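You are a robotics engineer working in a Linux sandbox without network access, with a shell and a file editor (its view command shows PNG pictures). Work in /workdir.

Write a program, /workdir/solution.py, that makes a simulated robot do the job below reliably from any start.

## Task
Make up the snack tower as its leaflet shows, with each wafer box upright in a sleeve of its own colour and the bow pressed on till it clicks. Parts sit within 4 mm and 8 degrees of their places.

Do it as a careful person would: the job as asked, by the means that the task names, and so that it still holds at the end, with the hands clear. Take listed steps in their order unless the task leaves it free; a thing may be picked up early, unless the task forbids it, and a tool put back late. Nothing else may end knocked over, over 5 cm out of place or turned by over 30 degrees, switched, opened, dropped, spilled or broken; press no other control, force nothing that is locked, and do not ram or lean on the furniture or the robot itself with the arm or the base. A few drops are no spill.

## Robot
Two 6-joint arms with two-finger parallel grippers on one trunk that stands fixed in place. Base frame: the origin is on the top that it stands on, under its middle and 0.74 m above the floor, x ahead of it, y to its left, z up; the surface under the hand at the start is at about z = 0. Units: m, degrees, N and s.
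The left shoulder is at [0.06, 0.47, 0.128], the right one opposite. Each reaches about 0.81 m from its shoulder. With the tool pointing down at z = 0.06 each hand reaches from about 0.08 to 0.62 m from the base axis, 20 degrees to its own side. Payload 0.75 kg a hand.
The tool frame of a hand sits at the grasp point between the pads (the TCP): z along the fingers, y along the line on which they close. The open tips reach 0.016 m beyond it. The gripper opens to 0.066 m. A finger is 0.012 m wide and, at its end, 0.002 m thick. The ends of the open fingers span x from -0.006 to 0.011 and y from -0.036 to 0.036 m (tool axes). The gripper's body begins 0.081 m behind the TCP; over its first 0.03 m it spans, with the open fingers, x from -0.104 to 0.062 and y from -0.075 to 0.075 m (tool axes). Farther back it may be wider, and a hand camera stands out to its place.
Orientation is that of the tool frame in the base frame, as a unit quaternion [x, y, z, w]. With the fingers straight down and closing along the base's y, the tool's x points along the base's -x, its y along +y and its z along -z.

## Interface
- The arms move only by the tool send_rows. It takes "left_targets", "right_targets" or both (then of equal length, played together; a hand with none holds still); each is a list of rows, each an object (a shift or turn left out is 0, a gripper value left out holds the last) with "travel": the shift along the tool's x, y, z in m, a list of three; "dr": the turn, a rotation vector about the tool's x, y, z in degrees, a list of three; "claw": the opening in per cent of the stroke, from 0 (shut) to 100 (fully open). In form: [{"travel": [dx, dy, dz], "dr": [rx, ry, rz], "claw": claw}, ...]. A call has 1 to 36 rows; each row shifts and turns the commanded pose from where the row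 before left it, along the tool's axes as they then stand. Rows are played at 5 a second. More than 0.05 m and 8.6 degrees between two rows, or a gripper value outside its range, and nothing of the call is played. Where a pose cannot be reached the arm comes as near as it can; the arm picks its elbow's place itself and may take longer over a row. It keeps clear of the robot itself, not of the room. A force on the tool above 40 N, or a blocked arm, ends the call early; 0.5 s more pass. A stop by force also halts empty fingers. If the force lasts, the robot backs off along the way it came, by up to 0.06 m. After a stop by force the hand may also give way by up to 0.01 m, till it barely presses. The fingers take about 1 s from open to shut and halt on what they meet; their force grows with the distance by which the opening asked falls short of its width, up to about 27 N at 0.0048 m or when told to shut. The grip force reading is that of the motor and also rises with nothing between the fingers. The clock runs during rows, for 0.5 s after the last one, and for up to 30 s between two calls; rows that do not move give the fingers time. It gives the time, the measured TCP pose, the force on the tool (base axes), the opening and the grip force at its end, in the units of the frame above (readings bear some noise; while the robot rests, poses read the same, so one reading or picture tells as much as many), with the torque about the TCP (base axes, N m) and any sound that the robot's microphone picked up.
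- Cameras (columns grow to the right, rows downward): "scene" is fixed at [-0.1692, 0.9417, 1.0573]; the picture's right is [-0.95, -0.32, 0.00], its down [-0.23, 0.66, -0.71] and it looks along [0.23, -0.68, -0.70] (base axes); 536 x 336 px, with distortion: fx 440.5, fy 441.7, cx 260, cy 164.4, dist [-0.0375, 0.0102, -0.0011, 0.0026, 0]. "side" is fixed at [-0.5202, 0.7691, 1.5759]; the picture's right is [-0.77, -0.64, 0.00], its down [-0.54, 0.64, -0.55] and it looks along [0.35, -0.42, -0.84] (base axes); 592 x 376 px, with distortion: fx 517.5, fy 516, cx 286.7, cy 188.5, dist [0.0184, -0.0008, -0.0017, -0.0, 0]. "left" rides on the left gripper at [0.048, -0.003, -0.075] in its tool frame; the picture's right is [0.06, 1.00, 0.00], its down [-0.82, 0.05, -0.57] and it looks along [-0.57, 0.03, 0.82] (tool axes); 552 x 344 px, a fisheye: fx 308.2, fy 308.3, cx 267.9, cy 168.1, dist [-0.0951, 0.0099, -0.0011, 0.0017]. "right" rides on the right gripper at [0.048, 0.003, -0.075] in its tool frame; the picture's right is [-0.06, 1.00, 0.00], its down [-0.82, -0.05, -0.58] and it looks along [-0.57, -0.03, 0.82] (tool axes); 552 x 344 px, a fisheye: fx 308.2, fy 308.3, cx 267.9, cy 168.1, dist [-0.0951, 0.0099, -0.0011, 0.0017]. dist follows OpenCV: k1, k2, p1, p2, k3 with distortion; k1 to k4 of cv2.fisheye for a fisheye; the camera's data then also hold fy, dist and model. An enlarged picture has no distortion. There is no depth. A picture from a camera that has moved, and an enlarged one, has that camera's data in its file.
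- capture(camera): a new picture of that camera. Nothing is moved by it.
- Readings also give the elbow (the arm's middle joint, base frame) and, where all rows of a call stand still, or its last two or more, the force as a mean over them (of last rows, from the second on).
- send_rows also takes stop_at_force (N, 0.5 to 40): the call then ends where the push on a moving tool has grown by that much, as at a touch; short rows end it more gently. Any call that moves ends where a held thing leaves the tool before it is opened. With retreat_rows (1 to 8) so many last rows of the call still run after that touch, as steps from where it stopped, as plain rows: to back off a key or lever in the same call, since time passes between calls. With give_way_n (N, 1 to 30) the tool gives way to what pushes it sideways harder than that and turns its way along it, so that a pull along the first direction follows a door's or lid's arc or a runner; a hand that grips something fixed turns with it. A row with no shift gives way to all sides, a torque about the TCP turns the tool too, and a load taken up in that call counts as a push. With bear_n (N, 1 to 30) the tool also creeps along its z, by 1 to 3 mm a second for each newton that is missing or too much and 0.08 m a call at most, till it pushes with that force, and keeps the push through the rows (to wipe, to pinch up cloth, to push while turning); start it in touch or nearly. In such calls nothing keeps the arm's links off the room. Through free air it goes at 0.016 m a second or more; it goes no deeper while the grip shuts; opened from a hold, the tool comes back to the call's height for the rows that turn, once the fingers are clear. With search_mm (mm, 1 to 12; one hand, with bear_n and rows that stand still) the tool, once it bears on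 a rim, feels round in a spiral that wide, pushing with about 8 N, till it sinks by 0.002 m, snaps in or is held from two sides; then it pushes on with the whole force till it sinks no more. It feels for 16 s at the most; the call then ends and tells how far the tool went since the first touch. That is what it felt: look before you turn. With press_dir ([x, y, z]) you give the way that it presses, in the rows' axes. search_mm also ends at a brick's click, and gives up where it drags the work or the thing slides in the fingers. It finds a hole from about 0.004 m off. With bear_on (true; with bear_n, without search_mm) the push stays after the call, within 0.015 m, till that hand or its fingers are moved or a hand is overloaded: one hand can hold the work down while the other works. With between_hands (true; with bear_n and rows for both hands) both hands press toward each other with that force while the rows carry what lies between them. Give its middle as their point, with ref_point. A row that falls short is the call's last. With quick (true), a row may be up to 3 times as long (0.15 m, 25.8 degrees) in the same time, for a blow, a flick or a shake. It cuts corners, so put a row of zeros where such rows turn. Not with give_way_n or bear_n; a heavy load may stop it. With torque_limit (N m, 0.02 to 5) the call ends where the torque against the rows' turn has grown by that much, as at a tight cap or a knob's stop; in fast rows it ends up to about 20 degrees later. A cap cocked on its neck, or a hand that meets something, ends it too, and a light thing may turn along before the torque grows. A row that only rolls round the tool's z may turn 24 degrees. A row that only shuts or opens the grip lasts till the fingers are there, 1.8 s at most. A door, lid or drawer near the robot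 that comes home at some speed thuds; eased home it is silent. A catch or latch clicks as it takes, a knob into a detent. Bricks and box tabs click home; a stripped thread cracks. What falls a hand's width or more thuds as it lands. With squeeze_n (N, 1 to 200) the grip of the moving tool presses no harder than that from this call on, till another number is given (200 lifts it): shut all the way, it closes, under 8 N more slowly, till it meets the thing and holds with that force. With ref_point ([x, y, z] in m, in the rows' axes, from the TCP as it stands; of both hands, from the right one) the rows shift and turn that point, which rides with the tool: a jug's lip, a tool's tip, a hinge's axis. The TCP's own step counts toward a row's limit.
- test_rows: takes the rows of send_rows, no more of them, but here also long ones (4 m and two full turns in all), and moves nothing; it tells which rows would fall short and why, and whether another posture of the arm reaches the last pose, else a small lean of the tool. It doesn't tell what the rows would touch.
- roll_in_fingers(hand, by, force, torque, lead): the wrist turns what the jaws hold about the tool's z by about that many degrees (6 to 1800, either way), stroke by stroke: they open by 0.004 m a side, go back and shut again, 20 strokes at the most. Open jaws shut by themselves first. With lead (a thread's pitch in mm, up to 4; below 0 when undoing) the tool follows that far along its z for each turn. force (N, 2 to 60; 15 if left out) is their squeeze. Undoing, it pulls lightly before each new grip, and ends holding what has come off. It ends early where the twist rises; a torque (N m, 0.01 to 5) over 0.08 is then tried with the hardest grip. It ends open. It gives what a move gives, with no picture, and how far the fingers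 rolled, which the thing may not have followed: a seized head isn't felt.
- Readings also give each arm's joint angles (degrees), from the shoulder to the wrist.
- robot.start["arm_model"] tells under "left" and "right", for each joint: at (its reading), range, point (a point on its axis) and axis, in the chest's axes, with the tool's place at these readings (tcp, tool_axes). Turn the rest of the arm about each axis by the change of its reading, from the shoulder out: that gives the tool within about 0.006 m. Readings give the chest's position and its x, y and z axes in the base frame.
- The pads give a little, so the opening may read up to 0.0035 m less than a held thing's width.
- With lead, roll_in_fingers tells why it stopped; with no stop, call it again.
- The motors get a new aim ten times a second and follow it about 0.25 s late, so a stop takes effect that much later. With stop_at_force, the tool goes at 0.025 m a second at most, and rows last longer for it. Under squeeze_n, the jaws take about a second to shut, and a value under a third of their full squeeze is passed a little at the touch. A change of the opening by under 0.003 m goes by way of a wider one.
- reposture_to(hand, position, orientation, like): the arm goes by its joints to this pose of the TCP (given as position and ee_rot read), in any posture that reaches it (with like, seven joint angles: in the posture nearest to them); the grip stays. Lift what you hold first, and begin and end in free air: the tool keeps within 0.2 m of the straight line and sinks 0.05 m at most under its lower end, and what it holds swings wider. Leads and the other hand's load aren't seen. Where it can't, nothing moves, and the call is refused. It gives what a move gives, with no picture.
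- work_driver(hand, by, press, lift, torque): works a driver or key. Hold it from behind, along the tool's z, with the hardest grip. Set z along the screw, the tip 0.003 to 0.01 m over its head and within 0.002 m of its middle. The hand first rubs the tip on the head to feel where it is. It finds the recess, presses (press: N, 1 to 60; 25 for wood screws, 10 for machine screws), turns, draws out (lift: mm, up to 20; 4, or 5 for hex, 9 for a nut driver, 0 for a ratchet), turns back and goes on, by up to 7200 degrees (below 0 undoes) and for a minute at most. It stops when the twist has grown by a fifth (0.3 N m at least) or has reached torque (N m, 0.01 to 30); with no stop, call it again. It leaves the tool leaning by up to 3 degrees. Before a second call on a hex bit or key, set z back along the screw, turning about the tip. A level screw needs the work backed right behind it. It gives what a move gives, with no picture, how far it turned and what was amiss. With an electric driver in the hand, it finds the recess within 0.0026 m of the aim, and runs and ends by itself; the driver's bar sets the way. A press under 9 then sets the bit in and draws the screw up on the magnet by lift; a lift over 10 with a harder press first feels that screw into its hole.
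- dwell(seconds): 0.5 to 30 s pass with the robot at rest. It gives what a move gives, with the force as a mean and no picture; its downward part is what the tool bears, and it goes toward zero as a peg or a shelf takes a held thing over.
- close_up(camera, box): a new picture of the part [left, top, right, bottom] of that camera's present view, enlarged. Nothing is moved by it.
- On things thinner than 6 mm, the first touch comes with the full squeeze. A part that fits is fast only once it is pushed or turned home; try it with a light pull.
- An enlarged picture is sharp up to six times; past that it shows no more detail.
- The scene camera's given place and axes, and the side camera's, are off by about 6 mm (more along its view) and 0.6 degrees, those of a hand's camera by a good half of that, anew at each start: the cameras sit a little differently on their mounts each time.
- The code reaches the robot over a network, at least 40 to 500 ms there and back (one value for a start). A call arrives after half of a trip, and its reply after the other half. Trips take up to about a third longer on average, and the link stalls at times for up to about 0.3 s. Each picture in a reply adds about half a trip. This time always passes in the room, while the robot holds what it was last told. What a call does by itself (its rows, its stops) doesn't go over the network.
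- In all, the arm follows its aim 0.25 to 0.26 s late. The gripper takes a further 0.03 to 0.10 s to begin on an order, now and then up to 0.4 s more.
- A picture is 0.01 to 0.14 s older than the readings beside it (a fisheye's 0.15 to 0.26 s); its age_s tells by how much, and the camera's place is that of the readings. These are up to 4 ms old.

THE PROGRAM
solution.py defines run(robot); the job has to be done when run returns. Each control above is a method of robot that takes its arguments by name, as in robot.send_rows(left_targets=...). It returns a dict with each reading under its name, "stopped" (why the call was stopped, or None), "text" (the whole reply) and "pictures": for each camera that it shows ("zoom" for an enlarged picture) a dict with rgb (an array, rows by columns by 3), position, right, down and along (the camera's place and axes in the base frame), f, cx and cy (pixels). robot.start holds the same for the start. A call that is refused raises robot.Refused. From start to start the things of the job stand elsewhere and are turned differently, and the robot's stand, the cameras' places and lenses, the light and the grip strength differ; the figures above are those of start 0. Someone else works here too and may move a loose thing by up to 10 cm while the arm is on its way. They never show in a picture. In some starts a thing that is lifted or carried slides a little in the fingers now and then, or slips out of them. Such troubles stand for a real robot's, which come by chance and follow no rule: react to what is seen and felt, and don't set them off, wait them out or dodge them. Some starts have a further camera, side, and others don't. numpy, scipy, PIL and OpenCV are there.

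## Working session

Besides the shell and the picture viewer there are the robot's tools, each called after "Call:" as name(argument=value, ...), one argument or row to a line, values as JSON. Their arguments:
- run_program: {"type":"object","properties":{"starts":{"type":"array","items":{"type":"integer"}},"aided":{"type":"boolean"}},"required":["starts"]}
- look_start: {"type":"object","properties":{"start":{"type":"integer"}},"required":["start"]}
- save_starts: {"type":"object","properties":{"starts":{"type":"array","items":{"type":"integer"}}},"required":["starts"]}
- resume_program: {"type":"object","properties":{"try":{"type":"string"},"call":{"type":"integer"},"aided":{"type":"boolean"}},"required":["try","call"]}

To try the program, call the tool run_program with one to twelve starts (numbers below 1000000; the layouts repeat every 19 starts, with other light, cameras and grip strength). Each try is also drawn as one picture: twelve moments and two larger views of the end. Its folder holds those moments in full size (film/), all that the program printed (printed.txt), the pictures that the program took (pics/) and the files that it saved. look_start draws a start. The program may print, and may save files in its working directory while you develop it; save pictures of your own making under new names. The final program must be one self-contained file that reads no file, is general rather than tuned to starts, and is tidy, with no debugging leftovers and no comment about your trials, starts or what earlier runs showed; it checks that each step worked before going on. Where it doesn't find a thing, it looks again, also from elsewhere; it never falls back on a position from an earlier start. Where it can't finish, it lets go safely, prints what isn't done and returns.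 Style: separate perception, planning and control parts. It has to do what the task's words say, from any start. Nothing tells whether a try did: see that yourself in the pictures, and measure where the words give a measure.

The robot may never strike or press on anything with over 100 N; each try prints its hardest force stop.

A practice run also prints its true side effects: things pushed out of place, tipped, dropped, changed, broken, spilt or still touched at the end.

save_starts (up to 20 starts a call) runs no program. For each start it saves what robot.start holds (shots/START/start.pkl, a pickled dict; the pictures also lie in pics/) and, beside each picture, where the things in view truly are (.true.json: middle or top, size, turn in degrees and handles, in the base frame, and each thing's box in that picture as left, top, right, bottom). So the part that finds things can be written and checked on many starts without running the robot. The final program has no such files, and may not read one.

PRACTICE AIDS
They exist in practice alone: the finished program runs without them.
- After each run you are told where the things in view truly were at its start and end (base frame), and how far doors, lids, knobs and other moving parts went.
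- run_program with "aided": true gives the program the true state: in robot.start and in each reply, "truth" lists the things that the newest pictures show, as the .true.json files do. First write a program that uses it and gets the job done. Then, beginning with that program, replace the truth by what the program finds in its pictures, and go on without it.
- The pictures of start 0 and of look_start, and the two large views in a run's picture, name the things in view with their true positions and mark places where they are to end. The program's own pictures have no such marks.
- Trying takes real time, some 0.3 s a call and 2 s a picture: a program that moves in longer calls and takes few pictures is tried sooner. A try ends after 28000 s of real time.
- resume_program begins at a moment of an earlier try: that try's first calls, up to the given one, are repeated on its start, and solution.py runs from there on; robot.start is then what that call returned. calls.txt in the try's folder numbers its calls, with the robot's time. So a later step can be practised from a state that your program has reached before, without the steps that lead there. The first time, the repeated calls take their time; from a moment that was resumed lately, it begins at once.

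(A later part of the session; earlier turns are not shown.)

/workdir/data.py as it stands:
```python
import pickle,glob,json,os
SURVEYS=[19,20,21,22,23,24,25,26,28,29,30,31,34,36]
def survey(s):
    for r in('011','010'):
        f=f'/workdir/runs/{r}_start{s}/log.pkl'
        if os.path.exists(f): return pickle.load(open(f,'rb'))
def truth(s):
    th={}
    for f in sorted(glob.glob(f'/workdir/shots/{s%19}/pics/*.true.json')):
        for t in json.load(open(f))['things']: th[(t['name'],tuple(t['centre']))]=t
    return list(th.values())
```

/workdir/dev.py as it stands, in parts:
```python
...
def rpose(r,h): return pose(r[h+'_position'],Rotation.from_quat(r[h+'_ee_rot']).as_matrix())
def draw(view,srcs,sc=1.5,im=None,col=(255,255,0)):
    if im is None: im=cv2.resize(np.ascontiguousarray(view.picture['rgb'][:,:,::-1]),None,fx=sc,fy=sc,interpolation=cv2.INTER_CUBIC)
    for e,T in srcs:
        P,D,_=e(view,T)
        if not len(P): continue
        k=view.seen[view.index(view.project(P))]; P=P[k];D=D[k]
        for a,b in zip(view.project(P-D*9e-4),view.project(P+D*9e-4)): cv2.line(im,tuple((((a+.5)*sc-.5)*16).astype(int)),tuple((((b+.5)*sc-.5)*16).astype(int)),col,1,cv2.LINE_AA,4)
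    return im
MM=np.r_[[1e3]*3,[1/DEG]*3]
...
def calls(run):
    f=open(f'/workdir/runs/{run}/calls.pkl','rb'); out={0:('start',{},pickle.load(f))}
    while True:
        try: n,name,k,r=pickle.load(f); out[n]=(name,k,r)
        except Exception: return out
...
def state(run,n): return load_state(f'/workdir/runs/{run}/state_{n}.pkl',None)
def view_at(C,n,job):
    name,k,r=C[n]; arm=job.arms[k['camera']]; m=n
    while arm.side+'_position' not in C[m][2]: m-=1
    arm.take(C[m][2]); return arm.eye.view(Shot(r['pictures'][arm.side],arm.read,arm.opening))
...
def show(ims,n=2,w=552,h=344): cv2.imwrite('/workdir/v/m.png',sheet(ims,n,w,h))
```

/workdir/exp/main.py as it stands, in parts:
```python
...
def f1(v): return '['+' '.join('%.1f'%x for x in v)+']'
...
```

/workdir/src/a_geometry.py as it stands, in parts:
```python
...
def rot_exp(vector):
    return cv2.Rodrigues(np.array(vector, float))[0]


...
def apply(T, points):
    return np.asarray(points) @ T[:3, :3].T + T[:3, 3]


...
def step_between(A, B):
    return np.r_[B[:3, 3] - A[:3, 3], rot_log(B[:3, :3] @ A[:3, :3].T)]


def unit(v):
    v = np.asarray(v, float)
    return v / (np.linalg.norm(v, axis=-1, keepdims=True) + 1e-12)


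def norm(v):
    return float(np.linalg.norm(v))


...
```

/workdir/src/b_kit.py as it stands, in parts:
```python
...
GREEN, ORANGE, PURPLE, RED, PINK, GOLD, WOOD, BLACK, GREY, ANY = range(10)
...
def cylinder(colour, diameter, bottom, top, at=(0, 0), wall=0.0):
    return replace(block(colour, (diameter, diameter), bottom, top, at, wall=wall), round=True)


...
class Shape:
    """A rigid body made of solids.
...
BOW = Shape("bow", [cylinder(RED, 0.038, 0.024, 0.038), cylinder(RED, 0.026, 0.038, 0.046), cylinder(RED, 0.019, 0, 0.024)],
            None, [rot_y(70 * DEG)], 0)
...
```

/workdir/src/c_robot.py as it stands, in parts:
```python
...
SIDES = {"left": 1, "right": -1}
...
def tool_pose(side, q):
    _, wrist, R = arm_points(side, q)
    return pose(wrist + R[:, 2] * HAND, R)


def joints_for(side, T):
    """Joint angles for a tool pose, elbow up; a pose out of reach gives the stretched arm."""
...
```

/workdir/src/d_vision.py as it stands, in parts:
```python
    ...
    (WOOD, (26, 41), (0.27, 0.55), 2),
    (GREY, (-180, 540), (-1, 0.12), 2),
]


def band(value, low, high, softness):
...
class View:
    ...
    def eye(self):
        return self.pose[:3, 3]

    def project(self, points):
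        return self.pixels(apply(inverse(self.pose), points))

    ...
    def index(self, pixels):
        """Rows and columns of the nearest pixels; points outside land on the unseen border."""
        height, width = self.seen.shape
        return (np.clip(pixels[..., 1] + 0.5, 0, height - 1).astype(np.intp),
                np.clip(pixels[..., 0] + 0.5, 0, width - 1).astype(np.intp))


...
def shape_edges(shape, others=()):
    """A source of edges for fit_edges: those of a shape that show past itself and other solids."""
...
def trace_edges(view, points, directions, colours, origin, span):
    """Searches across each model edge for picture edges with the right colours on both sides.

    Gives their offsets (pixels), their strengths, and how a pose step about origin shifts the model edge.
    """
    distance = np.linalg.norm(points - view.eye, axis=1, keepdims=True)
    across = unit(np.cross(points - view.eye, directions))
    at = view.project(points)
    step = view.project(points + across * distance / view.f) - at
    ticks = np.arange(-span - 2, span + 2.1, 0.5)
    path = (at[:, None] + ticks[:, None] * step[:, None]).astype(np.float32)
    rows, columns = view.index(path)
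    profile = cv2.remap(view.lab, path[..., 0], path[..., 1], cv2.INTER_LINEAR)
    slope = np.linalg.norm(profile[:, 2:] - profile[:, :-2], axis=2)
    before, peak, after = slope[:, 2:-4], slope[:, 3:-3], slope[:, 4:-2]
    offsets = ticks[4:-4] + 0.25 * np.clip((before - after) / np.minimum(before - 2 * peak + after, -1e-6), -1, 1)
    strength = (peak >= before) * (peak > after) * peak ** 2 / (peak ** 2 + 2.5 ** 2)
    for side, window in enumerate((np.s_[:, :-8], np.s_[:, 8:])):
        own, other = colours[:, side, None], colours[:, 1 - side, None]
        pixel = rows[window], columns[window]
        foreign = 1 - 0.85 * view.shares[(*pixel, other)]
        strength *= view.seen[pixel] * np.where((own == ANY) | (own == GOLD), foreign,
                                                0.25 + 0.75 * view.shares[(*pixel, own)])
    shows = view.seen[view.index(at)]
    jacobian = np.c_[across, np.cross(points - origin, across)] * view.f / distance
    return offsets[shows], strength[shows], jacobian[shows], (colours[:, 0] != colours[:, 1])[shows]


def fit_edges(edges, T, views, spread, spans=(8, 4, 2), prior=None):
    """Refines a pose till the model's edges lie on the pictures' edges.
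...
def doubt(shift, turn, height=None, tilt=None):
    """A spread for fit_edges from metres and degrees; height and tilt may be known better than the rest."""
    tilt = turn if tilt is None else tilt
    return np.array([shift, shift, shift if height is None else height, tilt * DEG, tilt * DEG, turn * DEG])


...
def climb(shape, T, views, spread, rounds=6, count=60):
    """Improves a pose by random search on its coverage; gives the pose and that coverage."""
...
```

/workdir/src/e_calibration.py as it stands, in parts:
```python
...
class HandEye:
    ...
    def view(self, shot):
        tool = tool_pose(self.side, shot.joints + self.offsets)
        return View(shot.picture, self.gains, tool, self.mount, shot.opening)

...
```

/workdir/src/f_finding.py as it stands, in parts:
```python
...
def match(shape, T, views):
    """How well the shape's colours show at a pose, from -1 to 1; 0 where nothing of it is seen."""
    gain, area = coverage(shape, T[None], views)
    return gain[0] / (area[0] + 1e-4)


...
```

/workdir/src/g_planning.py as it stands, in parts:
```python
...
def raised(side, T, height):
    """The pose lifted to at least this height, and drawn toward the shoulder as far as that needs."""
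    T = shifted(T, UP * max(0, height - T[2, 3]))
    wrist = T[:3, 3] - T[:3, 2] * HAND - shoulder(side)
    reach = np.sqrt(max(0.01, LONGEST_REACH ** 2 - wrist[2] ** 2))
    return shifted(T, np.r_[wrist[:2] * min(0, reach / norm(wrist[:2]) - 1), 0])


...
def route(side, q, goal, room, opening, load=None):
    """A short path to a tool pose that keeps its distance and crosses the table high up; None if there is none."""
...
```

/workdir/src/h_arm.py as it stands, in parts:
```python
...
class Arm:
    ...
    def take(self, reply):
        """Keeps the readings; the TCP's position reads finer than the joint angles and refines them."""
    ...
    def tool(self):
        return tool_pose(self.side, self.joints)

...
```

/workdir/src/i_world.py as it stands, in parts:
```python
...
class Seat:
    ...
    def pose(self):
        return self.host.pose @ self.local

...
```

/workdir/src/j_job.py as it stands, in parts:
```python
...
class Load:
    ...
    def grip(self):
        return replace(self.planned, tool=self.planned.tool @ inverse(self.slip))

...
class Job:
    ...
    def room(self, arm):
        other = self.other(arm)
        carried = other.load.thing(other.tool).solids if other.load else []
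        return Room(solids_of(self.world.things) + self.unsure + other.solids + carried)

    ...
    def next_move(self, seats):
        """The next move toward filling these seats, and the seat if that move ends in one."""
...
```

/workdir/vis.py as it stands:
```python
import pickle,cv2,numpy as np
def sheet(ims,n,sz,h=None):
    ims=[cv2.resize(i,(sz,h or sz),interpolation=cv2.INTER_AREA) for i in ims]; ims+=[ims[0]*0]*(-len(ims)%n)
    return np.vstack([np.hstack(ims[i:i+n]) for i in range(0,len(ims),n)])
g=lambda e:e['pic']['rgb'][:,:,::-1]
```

View /workdir/v/m.png

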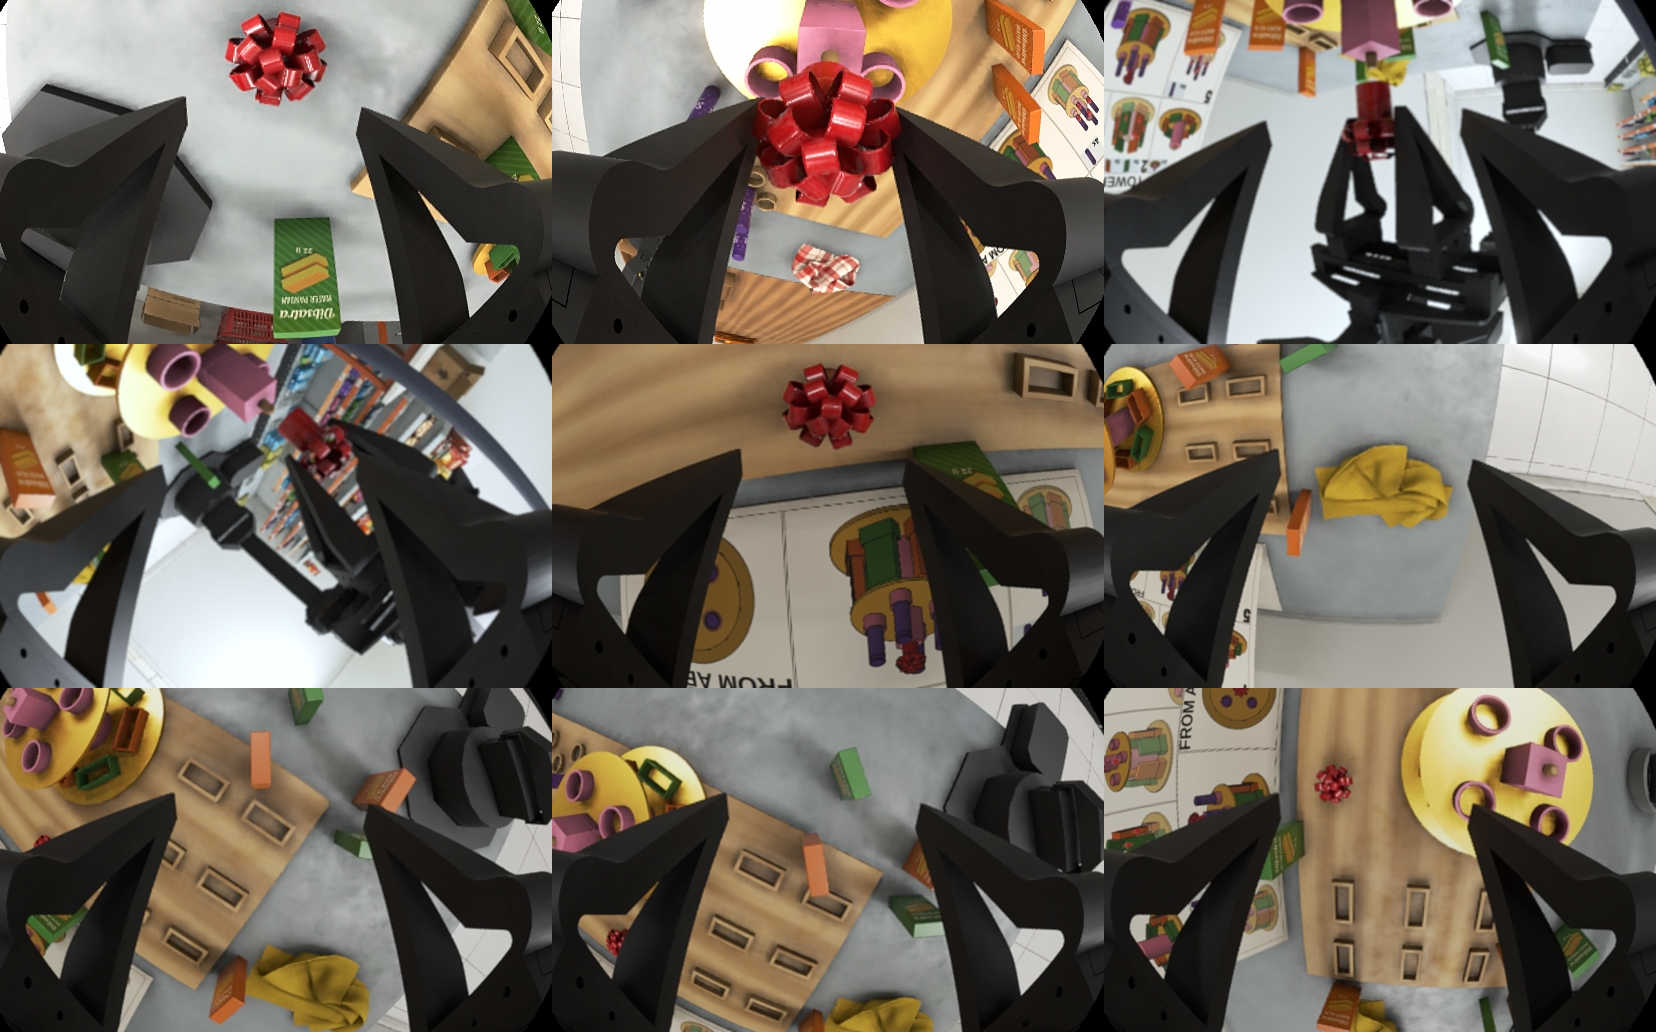

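```bash
cd /workdir && export OMP_NUM_THREADS=1 OPENBLAS_NUM_THREADS=1 && cat > t1.py <<'E'
exec(open('dev.py').read())
C=calls('015_start12')
print({k:v for k,v in C[180][2].items() if k not in('truth','text')}); print(C[180][2]['text'][:1500])
for n in range(175,191): 
    r=C[n][2]; print(n,C[n][0],r.get('left_position'),r.get('left_ft_force'),r.get('left_gripper_width'),[ (t['name'][:6],t['centre'],t.get('tilt')) for t in (r.get('truth') or []) if t['name'][:3] in('rib','upp')] if C[n][0]=='capture' else '')
E
python3 t1.py | cut -c1-900; cut -c1-200 runs/015_start4/log.txt | sed -n 1,40p
```

```text
{'stopped': None, 'time_s': 390.4, 'left_position': [0.1856, -0.0168, 0.215], 'left_ee_rot': [0.586, 0.806, -0.048, 0.071], 'left_ft_force': [2.8, -11.8, 3.8], 'left_torque': [0.12, 0.03, 0.0], 'left_gripper_width': 0.0385, 'left_grasp_force': 12.9, 'left_joint angles': [75.9, 22.6, 0.0, 61.7, -1.0, 85.9, 3.8], 'left_elbow': [0.1007, 0.3065, 0.3835], 'right_position': [0.2837, -0.0751, 0.2365], 'right_ee_rot': [0.68, -0.558, -0.465, 0.101], 'right_ft_force': [-1.3, -2.0, 0.6], 'right_torque': [-0.09, -0.05, 0.04], 'right_gripper_width': 0.0661, 'right_grasp_force': 0.0, 'right_joint angles': [40.6, 27.4, 0.0, 66.5, 53.6, 106.2, -54.6], 'right_elbow': [0.2048, -0.3454, 0.3668], "left joints allow a turn about the tool's z of": [170.0, -170.0], 'chest position': [-0.0, 0.0001, 0.128], 'chest axes': [[1.0, 0.0, 0.0], [0.0, 1.0, 0.0], [0.0, 0.0, 1.0]], 'heard': 'snap', 'pictures': {}}
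time_s: 390.4
left_position: [0.1856, -0.0168, 0.215]
left_ee_rot: [0.586, 0.806, -0.048, 0.071]
left_ft_force: [2.8, -11.8, 3.8]
left_torque: [0.12, 0.03, 0.0]
left_gripper_width: 0.0385
left_grasp_force: 12.9
left_joint angles: [75.9, 22.6, 0.0, 61.7, -1.0, 85.9, 3.8]
left_elbow: [0.1007, 0.3065, 0.3835]
right_position: [0.2837, -0.0751, 0.2365]
right_ee_rot: [0.68, -0.558, -0.465, 0.101]
right_ft_force: [-1.3, -2.0, 0.6]
right_torque: [-0.09, -0.05, 0.04]
right_gripper_width: 0.0661
right_grasp_force: 0.0
right_joint angles: [40.6, 27.4, 0.0, 66.5, 53.6, 106.2, -54.6]
right_elbow: [0.2048, -0.3454, 0.3668]
left joints allow a turn about the tool's z of: [170.0, -170.0]
chest position: [-0.0, 0.0001, 0.128]
chest axes: [[1.0, 0.0, 0.0], [0.0, 1.0, 0.0], [0.0, 0.0, 1.0]]
heard: snap
175 send_rows [0.1877, -0.017, 0.2339] [-2.7, 9.4, -3.2] 0.0385 
176 send_rows [0.1871, -0.017, 0.2262] [1.9, -12.6, 4.2] 0.0385 
177 send_rows [0.1869, -0.0164, 0.2218] [2.7, -11.4, 2.6] 0.0385 
178 send_rows [0.1868, -0.0179, 0.2203] [1.0, -5.3, 2.6] 0.0385 
179 send_rows [0.1861, -0.0175, 0.216] [2.4, -12.8, 4.9] 0.0385 
180 send_rows [0.1856, -0.0168, 0.215] [2.8, -11.8, 3.8] 0.0385 
181 capture None None None [('upper ', [0.191, -0.011, 0.156], 1), ('ribbon', [0.191, -0.01, 0.205], 1)]
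182 send_rows [0.1852, -0.0162, 0.2154] [1.9, -7.5, 2.1] 0.0385 
183 reposture_to [0.1851, -0.0161, 0.2154] [2.2, -8.5, 2.1] 0.0385 
184 send_rows [0.1851, -0.016, 0.2154] [2.1, -7.2, 0.6] 0.0385 
185 send_rows [0.0631, 0.1241, 0.1494] [-0.8, -0.8, -6.6] 0.017 
186 reposture_to [0.0627, 0.1242, 0.152] [-1.1, 0.7, 0.5] 0.0049 
187 send_rows [0.0628, 0.1241, 0.1524] [0.5, 0.3, 0.6] 0.0047 
188 send_rows [0.2565, 0.4486, 0.3018] [1.8, -2.4, -5.6] 0.0047 
189 reposture_to [0.2565, 0.449, 0.3018] [0.1, 0.4, 1.4] 0.0047 
190 send_rows [0.2564, 0.449, 0.3015] [0.3, -0.6, 2.2] 0.0655 
#62 t155 c14 calibrate ['[-0.4 0.3 -0.0 1.9 -0.6 -2.8]', '[1.6 0.3 -0.1 -3.8 -1.6 -0.8]']
#62 t155 c33 take_stock base [190.9 -7.5 8.7] -102.2; gr[450.2 178.0 56.5] gr[355.5 -7.6 56.5] gr[340.3 220.8 56.5] or[260.2 270.6 56.5] or[400.8 -116.9 56.5] or[164.1 156.7 56.5] tu[122.4 -361.5 38.0
#62 t155 c33 next_move ==== right up[369.0 -260.7 45.5] w28 lean0 cost0.5 -> [191.2 -7.6 119.0] seat
#65 t185 c33 confirm up[369.0 -260.7 45.5] True q0.64 n187 [-1.9 0.3 -1.2 0.2 0.1 -0.0]
#69 t191 c33 lower left 0.5 drift [0.4 1.0] F[0.7 0.7 3.7]
#70 t193 c33 set_fingers 0.0 -> 27.4 F18.2
#72 t195 c34 find_held q0.63 n132 [-0.5 0.1 -1.4 -0.0 -0.2 -0.2] from [-0.5 0.0 -1.3 0.0 -0.2 0.0]
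#74 t200 c35 find_held q0.59 n132 [-0.4 0.1 -1.5 0.0 -0.4 -0.2] from [-0.5 0.1 -1.4 -0.0 -0.2 -0.2]
#77 t208 c36 PRINT Looking again: the tower base does not show where it was.
#92 t234 c37 lower left -8.5 drift [0.5 -1.5] F[5.8 5.6 -0.6]
#133 t328 c59 confirm or[260.2 270.6 56.5] True q0.71 n163 [0.3 0.3 -0.8 -0.6 -0.1 -2.2]
#133 t328 c60 confirm tu[122.4 -361.5 38.0] True q0.62 n162 [0.6 0.0 -1.6 -0.3 0.2 -4.9]
#133 t328 c63 take_stock base [191.1 -7.9 9.2] -102.5; gr[449.9 176.5 56.5] gr[354.6 -8.1 56.5] gr[342.0 221.5 56.5] or[260.4 270.9 56.5] or[415.9 -102.1 56.5] or[164.8 156.7 56.5] tu[123.0 -361.5 38.
#133 t328 c63 next_move ==== right up[349.3 -192.4 45.5] w28 lean0 cost0.5 -> [191.1 -7.6 119.5] seat
#136 t348 c64 confirm up[349.3 -192.4 45.5] True q0.63 n194 [-1.9 -0.7 -0.8 0.2 0.0 -0.2]
#140 t354 c64 lower left 0.5 drift [-0.6 0.2] F[1.4 1.2 4.3]
#141 t356 c64 set_fingers 0.0 -> 27.3 F19.0
#143 t358 c64 find_held q0.57 n132 [-0.3 -0.0 -0.6 -0.1 0.4 0.0] from [-0.3 0.0 -0.8 0.0 0.4 0.0]
#145 t363 c65 find_held q0.50 n132 [-0.3 -0.0 -0.6 -0.1 0.4 0.1] from [-0.3 -0.0 -0.6 -0.1 0.4 0.0]
#148 t371 c67 sight_host q0.58 n145 [-0.6 3.2 -2.0 0.1 -0.1 0.2]
#150 t380 c69 PRINT Looking again: the tower base does not show where it was.
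#160 t398 c70 lower left -0.4 drift [0.5 0.6] F[-0.9 -1.0 21.9]
#201 t498 c92 take_stock base [190.8 -7.9 8.2] -102.2; gr[448.9 177.4 56.5] gr[354.1 -7.3 56.5] gr[342.2 221.4 56.5] or[260.8 269.7 56.5] or[415.8 -101.7 56.5] or[164.2 156.7 56.5] tu[120.5 -361.2 38.
#201 t498 c92 next_move ==== right up[316.6 -151.4 45.5] w28 lean0 cost0.5 -> [190.8 -7.8 118.5] seat
#204 t515 c93 confirm up[316.6 -151.4 45.5] True q0.58 n195 [-0.4 -1.4 -0.5 0.3 -0.0 -0.3]
#211 t525 c93 STOP send_rows stopped in row 2 (right hand): the force on the tool passed its limit at 40 N (the readings are from after the stop); the commanded pose is now the measured one
#211 t525 c93 PRINT Looking again: the right arm stopped: stopped in row 2 (right hand): the force on the tool passed its limit at 40 N (the readings are from after the stop); the commanded pose is no
#253 t621 c121 take_stock base [190.7 -7.5 7.6] -102.2; gr[450.5 176.3 56.5] gr[354.6 -8.0 56.5] gr[341.2 222.0 56.5] or[258.9 270.8 56.5] or[415.4 -102.0 56.5] or[163.7 158.2 56.5] tu[121.4 -360.4 38
#253 t621 c121 next_move ==== right up[306.5 -142.0 45.5] w28 lean0 cost0.5 -> [190.8 -7.0 117.9] seat
#256 t646 c122 confirm up[306.5 -142.0 45.5] True q0.70 n185 [-2.1 0.4 -0.5 0.2 0.1 0.1]
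#260 t652 c122 lower left -0.1 drift [1.6 2.2] F[1.2 1.2 2.9]
#262 t655 c122 set_fingers 0.0 -> 27.4 F18.1
#264 t657 c122 find_held q0.62 n134 [0.1 -0.0 -0.3 -0.3 -0.4 -0.1] from [0.1 0.0 -0.3 0.0 -0.4 0.0]
#266 t663 c123 find_held q0.48 n133 [0.1 -0.0 -0.3 -0.3 -0.4 -0.1] from [0.1 -0.0 -0.3 -0.3 -0.4 -0.1]
#269 t671 c125 sight_host q0.61 n144 [-0.2 2.6 -0.7 -0.0 -0.1 -0.2]
#271 t680 c127 sight_host q0.52 n42 [-3.3 5.8 4.7 -0.2 -0.1 -2.9]
#271 t680 c127 find_held q0.46 n379 [-3.1 0.9 1.3 -0.5 0.4 -0.6] from [0.1 -0.0 -0.3 -0.3 -0.4 -0.1]
#280 t691 c127 lower left 0.5 drift [0.7 0.3] F[2.5 11.6 4.0]
#281 t691 c128 find_held q0.46 n134 [0.1 0.1 -0.4 -0.2 -0.3 -0.3] from [-3.1 0.9 1.3 -0.5 0.4 -0.6]
#285 t700 c128 check_seated q0.60 n179 miss [-0.0 -1.8 1.4] TRUE upper tier [188.0 -6.0 156.0] y77.0 t0
```

```bash
cd /workdir && export OMP_NUM_THREADS=1 OPENBLAS_NUM_THREADS=1 && cat > t1.py <<'E'
exec(open('dev.py').read())
C=calls('015_start4')
for n in list(range(77,96))+list(range(202,213)): 
    r=C[n][2]; k=C[n][1]; rows=k.get('right_targets') or k.get('left_targets') or []
    print(n,C[n][0],list(k)[0][:5],len(rows),[x.get('claw') for x in rows if 'claw' in x],r.get('right_position'),r.get('right_ft_force'),r.get('right_gripper_width'),[ (t['centre'],t.get('tilt')) for t in (r.get('truth') or []) if t['name'][:3] in('upp',)] if C[n][0]=='capture' else '')
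show([C[n][2]['pictures']['right']['rgb'][:,:,::-1] for n in (204,)]+[C[77][2]['pictures']['left']['rgb'][:,:,::-1]],2)
E
python3 t1.py | cut -c1-200
```

```text
77 capture camer 0 [] None None None [([0.188, -0.006, 0.181], 0)]
78 send_rows left_ 20 [] [0.1915, -0.0134, 0.2006] [-0.6, -3.0, -2.1] 0.0274 
79 reposture_to hand 0 [] [0.1914, -0.0134, 0.2005] [-1.4, -3.8, -1.7] 0.0274 
80 send_rows left_ 2 [100.0] [0.1914, -0.0133, 0.2004] [-1.0, -3.5, -1.4] 0.0274 
81 send_rows right 16 [] [0.3396, -0.1954, 0.1018] [-0.5, -1.0, 26.8] 0.0275 
82 send_rows right 3 [] [0.3432, -0.1919, 0.0944] [-4.1, -2.5, 28.2] 0.0275 
83 send_rows right 2 [] [0.3397, -0.1964, 0.064] [2.0, 2.8, 6.8] 0.0277 
84 send_rows right 2 [] [0.3408, -0.1965, 0.0703] [0.9, -0.9, -6.2] 0.0273 
85 send_rows right 2 [] [0.34, -0.1947, 0.0724] [6.3, 4.7, -2.4] 0.0273 
86 send_rows right 2 [] [0.3401, -0.1947, 0.0726] [1.9, 1.2, -3.6] 0.0273 
87 send_rows right 2 [] [0.3405, -0.1962, 0.0737] [0.2, 1.5, -4.5] 0.0273 
88 send_rows right 2 [] [0.3402, -0.1981, 0.0631] [0.8, 2.4, 5.9] 0.0273 
89 send_rows right 2 [] [0.3412, -0.1979, 0.0645] [4.0, 3.7, -1.7] 0.0273 
90 send_rows right 2 [] [0.342, -0.1975, 0.0629] [3.5, 3.1, 5.6] 0.0273 
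91 send_rows right 2 [] [0.3412, -0.1978, 0.0549] [1.2, 0.2, 15.8] 0.0274 
92 send_rows right 2 [] [0.3412, -0.1979, 0.0549] [5.8, 5.6, -0.6] 0.0273 
93 send_rows right 2 [54.242424242424235] [0.3412, -0.1975, 0.0548] [5.3, 5.4, -0.5] 0.0354 
94 send_rows right 8 [] [0.3408, -0.1972, 0.0996] [-0.8, -0.5, -6.0] 0.0354 
95 send_rows right 14 [] [0.2401, -0.4455, 0.3048] [4.8, 1.9, 3.8] 0.0354 
202 send_rows right 15 [] [0.3348, -0.1674, 0.1156] [1.9, 0.0, 2.9] 0.0662 
203 send_rows right 2 [66.36363636363636] [0.3343, -0.168, 0.1142] [1.3, 0.5, 2.3] 0.0441 
204 capture camer 0 [] None None None [([0.313, -0.152, 0.046], 0)]
205 send_rows right 3 [] [0.3312, -0.1659, 0.1001] [3.6, -4.5, 21.6] 0.0436 
206 send_rows right 3 [] [0.3306, -0.1653, 0.1001] [6.7, -10.5, 27.2] 0.0424 
207 send_rows right 3 [] [0.3209, -0.1561, 0.1003] [6.3, -5.6, 23.3] 0.0427 
208 send_rows right 2 [] [0.3205, -0.1559, 0.1002] [10.4, -6.1, 30.9] 0.0427 
209 send_rows right 2 [] [0.3199, -0.1555, 0.1003] [8.0, -13.0, 29.0] 0.0419 
210 send_rows right 2 [] [0.3195, -0.1552, 0.1002] [9.2, -11.4, 32.7] 0.0418 
211 send_rows right 2 [] [0.3207, -0.1553, 0.1004] [1.4, 0.6, 2.3] 0.0443 
212 reposture_to hand 0 [] [0.3202, -0.1549, 0.1005] [-0.5, -1.9, -1.2] 0.0413 
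```

```bash
cd /workdir && export OMP_NUM_THREADS=1 OPENBLAS_NUM_THREADS=1 && cat > t_sync.py <<'E'
exec(open('dev.py').read())
def track(run,lo=0,hi=9999,thr=.02):
    C=calls(run); cmd={h:rpose(C[0][2],h) for h in SIDES}
    for n in sorted(C):
        name,k,r=C[n]
        if name=='reposture_to': cmd[k['hand']]=pose(k['position'],Rotation.from_quat(k['orientation']).as_matrix())
        if name=='send_rows':
            h='left' if 'left_targets' in k else 'right'
            for row in k[h+'_targets']: cmd[h]=cmd[h]@pose(row.get('travel',[0]*3),rot_exp(np.radians(row.get('dr',[0]*3))))
            if r['stopped']: cmd[h]=rpose(r,h)
            d=step_between(cmd[h],rpose(r,h))
            extra=[l for l in r['text'].split('\n') if not l.startswith(('time_s','left_','right_','chest','left joints','right joints'))]
            if lo<=n<=hi and (norm(d[:2])>thr or extra): print(n,h,len(k[h+'_targets']),f1(d*MM),r[h+'_joint angles'],[e[:230] for e in extra])
if __name__=='__main__':
    track(sys.argv[1],int(sys.argv[2]),int(sys.argv[3]),float(sys.argv[4]))
E
python3 t_sync.py 015_start4 160 205 0.008 | cut -c1-420; for r in 015_start12 015_start18 014_start4 014_start12; do echo $r; python3 t_sync.py $r 0 999 0.015 | cut -c1-330 | head -8; done
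```

```text
205 right 3 [6.5 -5.8 6.8 0.0 -0.5 -0.5] [46.5, 13.4, 0.0, 97.5, 3.8, 69.3, -16.0] []
015_start12
180 left 2 [1.0 -3.2 -19.7 2.2 0.5 0.1] [75.9, 22.6, 0.0, 61.7, -1.0, 85.9, 3.8] ['heard: snap']
185 left 12 [0.0 0.0 0.0 0.0 0.0 0.0] [89.8, -4.9, 0.0, 111.3, -0.6, 66.7, -2.3] ['stopped in row 10 (left hand): the held thing left the tool; the commanded pose is now the measured one']
190 left 2 [-0.2 0.4 -0.3 -0.1 -0.0 -0.0] [3.0, -29.6, 0.0, 103.6, 3.1, 104.4, 1.6] ['heard: thud']
015_start18
404 left 14 [0.0 0.0 0.0 0.0 0.0 0.0] [82.3, -4.2, 0.0, 103.5, -2.6, 63.5, -16.0] ['stops so far: 1, the hardest at 48 N', 'stopped in row 11 (left hand): the force on the tool passed its limit at 48 N (the readings are from after the stop); the commanded pose is now the measured one']
014_start4
014_start12
450 right 6 [0.0 0.0 0.0 0.0 0.0 0.0] [53.8, 45.4, 0.0, 42.2, -7.8, 81.6, 14.6] ['stopped in row 6 (right hand): the held thing left the tool; the commanded pose is now the measured one']
```

```bash
cd /workdir && export OMP_NUM_THREADS=1 OPENBLAS_NUM_THREADS=1 && cat > t1.py <<'E'
exec(open('dev.py').read())
C=calls('015_start4'); job=state('015_start4',201)
mv,seat=job.next_move(job.world.open_seats); arm=job.arms['right']
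T=mv.start@mv.grip.tool; G=raised('right',T,T[2,3]+.05); print(T[:3,3]*1e3,G[:3,3]*1e3, np.degrees(joints_for('right',G)))
print('read goal',tool_pose('right',joints_for('right',G)-arm.eye.offsets)[:3,3]*1e3, np.degrees(arm.trim), np.degrees(arm.aim-arm.read))
p=route('right',arm.joints,G,job.room(arm),arm.opening); print(len(p),np.degrees(p[-1]))
for n in range(195,205):
    if C[n][0]!='capture':
        arm.take(C[n][2]); print(n,C[n][0],list(C[n][1])[0],np.degrees(arm.joints),arm.tool[:3,3]*1e3)
E
python3 t1.py | cut -c1-250
```

```text
[ 318.13 -147.71   63.  ] [ 318.13 -147.71  113.  ] [ 51.31  13.36  94.7    0.    71.94 -16.32]
read goal [ 313.57 -151.39  114.9 ] [[-0.31  0.37  0.28  0.68 -0.35  0.09]
 [-3.96  0.15 -0.29  0.18 -0.5  -0.09]] [-0.3  -1.15 -0.69  0.29  0.23  0.13]
13 [ 51.31  13.36  94.7    0.    71.94 -16.32]
195 send_rows right_targets [  91.18  -17.47  102.2    -8.56   88.6  -121.54] [  83.79 -180.51  263.29]
197 send_rows right_targets [ 100.51  -69.44  135.9   -16.84   98.4  -112.74] [ 104.65 -396.56  224.04]
199 send_rows right_targets [  29.3   -19.71  115.72  -27.93   57.72 -139.44] [ 398.95 -370.59  239.48]
201 send_rows right_targets [  5.52 -29.78 104.07   0.26 105.     6.06] [ 253.36 -450.41  299.41]
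202 send_rows right_targets [ 47.42  13.37  94.56   0.36  71.69 -16.44] [ 339.55 -164.    113.6 ]
203 send_rows right_targets [ 47.41  13.41  94.79   0.36  71.59 -16.44] [ 339.05 -164.62  112.21]
```

```bash
cd /workdir && export OMP_NUM_THREADS=1 OPENBLAS_NUM_THREADS=1 && python3 - <<'E'
import re
p='src/d_vision.py'; s=open(p).read()
old=s[s.index('    distance = np.linalg.norm(points - view.eye, axis=1, keepdims=True)\n    across'):s.index('    ticks = np.arange(-span')]
new='''    ragged = (colours == RED).any(1, keepdims=True)
    grain = np.maximum(np.linalg.norm(points - view.eye, axis=1, keepdims=True) / view.f, RIBBON_GRAIN * ragged)
    across = unit(np.cross(points - view.eye, directions))
    at = view.project(points)
    step = view.project(points + across * grain) - at
'''
s=s.replace(old,new)
s=s.replace("""    shows = view.seen[view.index(at)]
    jacobian = np.c_[across, np.cross(points - origin, across)] * view.f / distance
""","""    shows = view.seen[view.index(at)] & (colours != RED).any(1)
    jacobian = np.c_[across, np.cross(points - origin, across)] / grain
""")
s=s.replace("""    Gives their offsets (pixels), their strengths, and how a pose step about origin shifts the model edge.
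""","""    Gives their offsets, their strengths, and how a pose step about origin shifts the model edge. Offsets count in
    pixels, but in coarser steps along the ragged outline of the red ribbon.
""")
s=s.replace("""    (GREY, (-180, 540), (-1, 0.12), 2),
]
""","""    (GREY, (-180, 540), (-1, 0.12), 2),
]
RIBBON_GRAIN = 0.0013
""")
open(p,'w').write(s)
E
cat > t_bow.py <<'E'
exec(open('dev.py').read())
def bowviews():
    out=[]
    for run,st,ns in (('015_start12',94,(98,107)),('015_start12',157,(160,167,169,172,174)),('015_start18',99,(103,)),('015_start18',144,(147,)),('015_start18',224,(227,234)),('015_start18',286,(289,))):
        C=calls(run); job=state(run,st)
        for n in ns:
            v=view_at(C,n,job); t=[t for t in C[n][2]['truth'] if t['name']=='ribbon bow'][0]
            out.append((v,pose(np.array(t['centre'])-[0,0,.0235])))
    return out
if __name__=='__main__':
    BV=bowviews(); items=[]
    for v,T in BV:
        T=climb(BOW,T,[v],doubt(.005,0,.0005,0),8,100)[0]
        f=fit_edges(shape_edges(BOW),T,[v],doubt(.005,1,.002,1),(6,4,2)); print('q%.2f n%d'%(f.quality,f.samples),f1(step_between(T,f.pose)*MM), '%.2f'%match(BOW,f.pose,[v])); items.append([v,f.pose])
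    ims=[]
    for v,T in items:
        im=draw(v,[(shape_edges(BOW),T)],3); c=v.project(apply(T,[0,0,.025]))*3; r=int(3*v.f*.035/norm(v.eye-T[:3,3]-[0,0,.03])); im=cv2.copyMakeBorder(im,500,500,500,500,0); x,y=(c+500).astype(int); ims.append(im[y-r:y+r,x-r:x+r])
    show(ims,4,330,330)
E
python3 t_bow.py
```

```text
q0.58 n35 [-0.9 -3.7 -0.2 0.3 -0.0 0.0] 0.69
q0.40 n30 [2.1 -0.7 -1.9 0.0 0.1 0.0] 0.80
q0.56 n35 [1.7 0.2 -0.2 0.1 0.2 -0.0] 0.85
q0.61 n24 [-0.3 -0.3 -0.4 0.3 -0.2 0.0] 0.91
q0.76 n22 [0.3 0.6 0.0 0.1 -0.0 -0.0] 0.91
q0.47 n57 [-5.3 -9.5 -1.1 -0.2 0.4 -0.0] 0.79
q0.47 n54 [1.5 -3.3 -0.6 -0.5 0.4 -0.0] 0.82
q0.58 n35 [0.3 1.5 -0.5 -0.0 -0.0 -0.0] 0.83
q0.54 n35 [-1.1 -0.2 0.4 -0.3 -0.1 0.0] 0.83
q0.63 n36 [1.5 -0.7 -0.4 0.1 0.1 -0.0] 0.87
q0.56 n25 [-1.6 0.1 0.2 0.0 -0.1 -0.0] 0.82
q0.60 n37 [0.6 -0.8 -1.1 0.1 0.0 -0.0] 0.93
```

View /workdir/v/m.png

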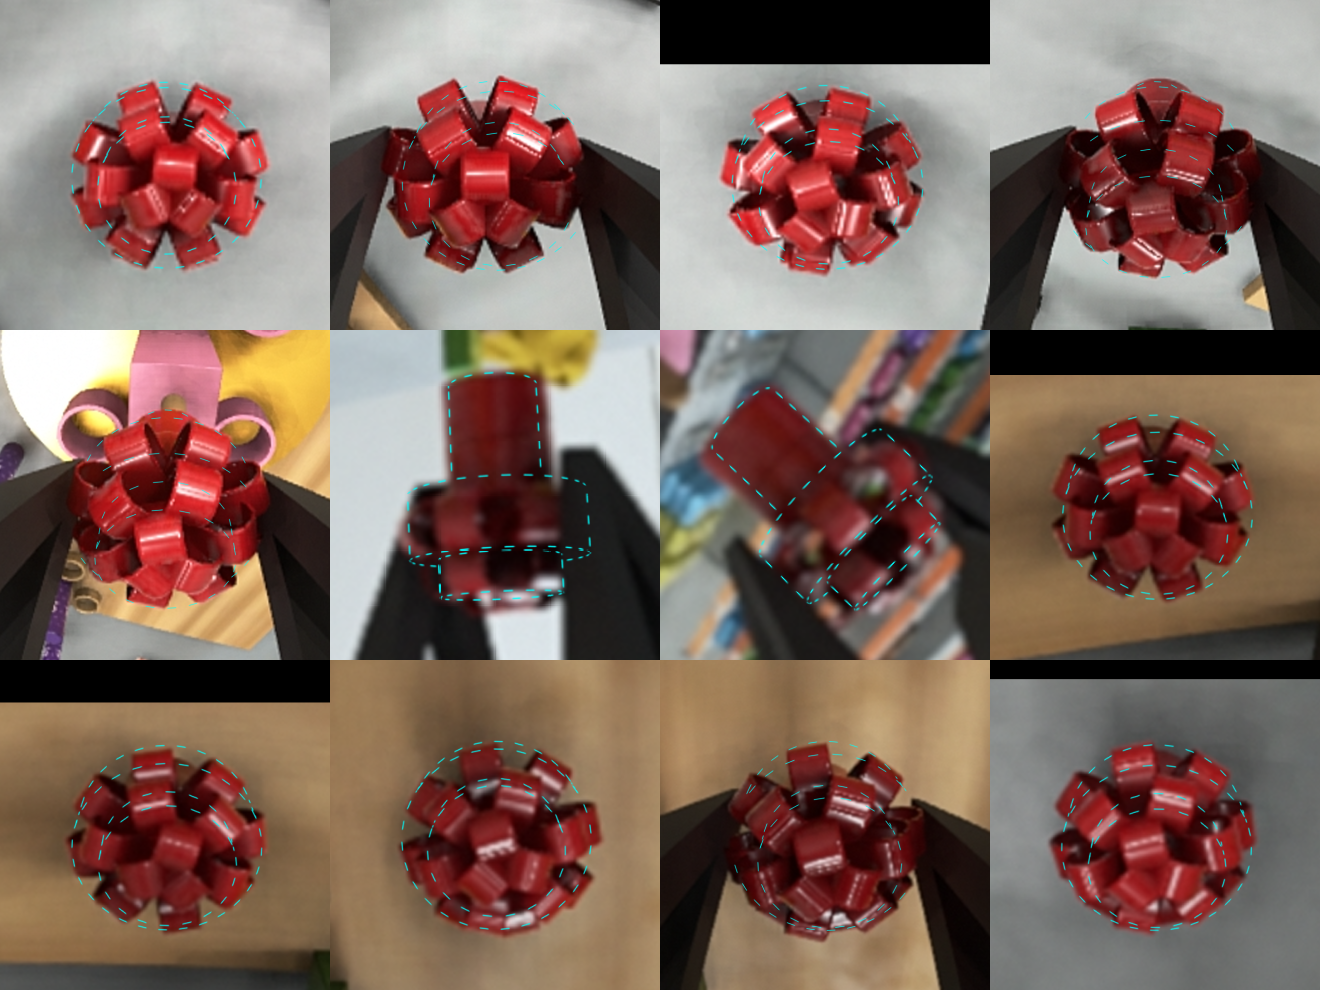

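```bash
cd /workdir && export OMP_NUM_THREADS=1 OPENBLAS_NUM_THREADS=1 && cat > t1.py <<'E'
exec(open('t_bow.py').read().split("if __name__")[0])
BV=bowviews(); T0=[fit_edges(shape_edges(BOW),climb(BOW,T,[v],doubt(.005,0,.0005,0),8,100)[0],[v],doubt(.005,1,.002,1),(6,4,2)).pose for v,T in BV]
def Q(g):
    d1,z0,z1,d2,z2,ds=np.array(g)/1e3
    S=Shape("bow",[cylinder(RED,d1,z0,z1),cylinder(RED,d2,z1,z2),cylinder(RED,ds,0,z0)],None,[],0)
    q=[fit_edges(shape_edges(S),T,[v],doubt(.003,1,.0005,1),(4,2)).quality for (v,_),T in zip(BV,T0)]
    return np.mean(q)*.6+.4*np.mean(q[5:7]),q
g=np.array([38,24,38,26,46,19.]); best=Q(g)[0]
for it in range(3):
    for i in range(6):
        for d in (1,-1):
            while True:
                h=g.copy(); h[i]+=d*(1.5,1,.5)[it]; q=Q(h)[0]
                if q>best: best,g=q,h
                else: break
    print(g,best,np.round(Q(g)[1],2))
E
python3 t1.py
```

```text
[36.5 25.5 38.  29.  46.  22. ] 0.5978593218310805 [0.57 0.45 0.57 0.68 0.64 0.54 0.68 0.65 0.65 0.61 0.44 0.63]
[36.5 25.5 37.  29.  46.  22. ] 0.6007303651526936 [0.54 0.51 0.53 0.63 0.59 0.57 0.69 0.62 0.64 0.59 0.49 0.61]
[37.  25.5 37.  29.  46.  22. ] 0.6045665244587489 [0.55 0.49 0.47 0.62 0.62 0.57 0.68 0.65 0.65 0.59 0.52 0.69]
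```

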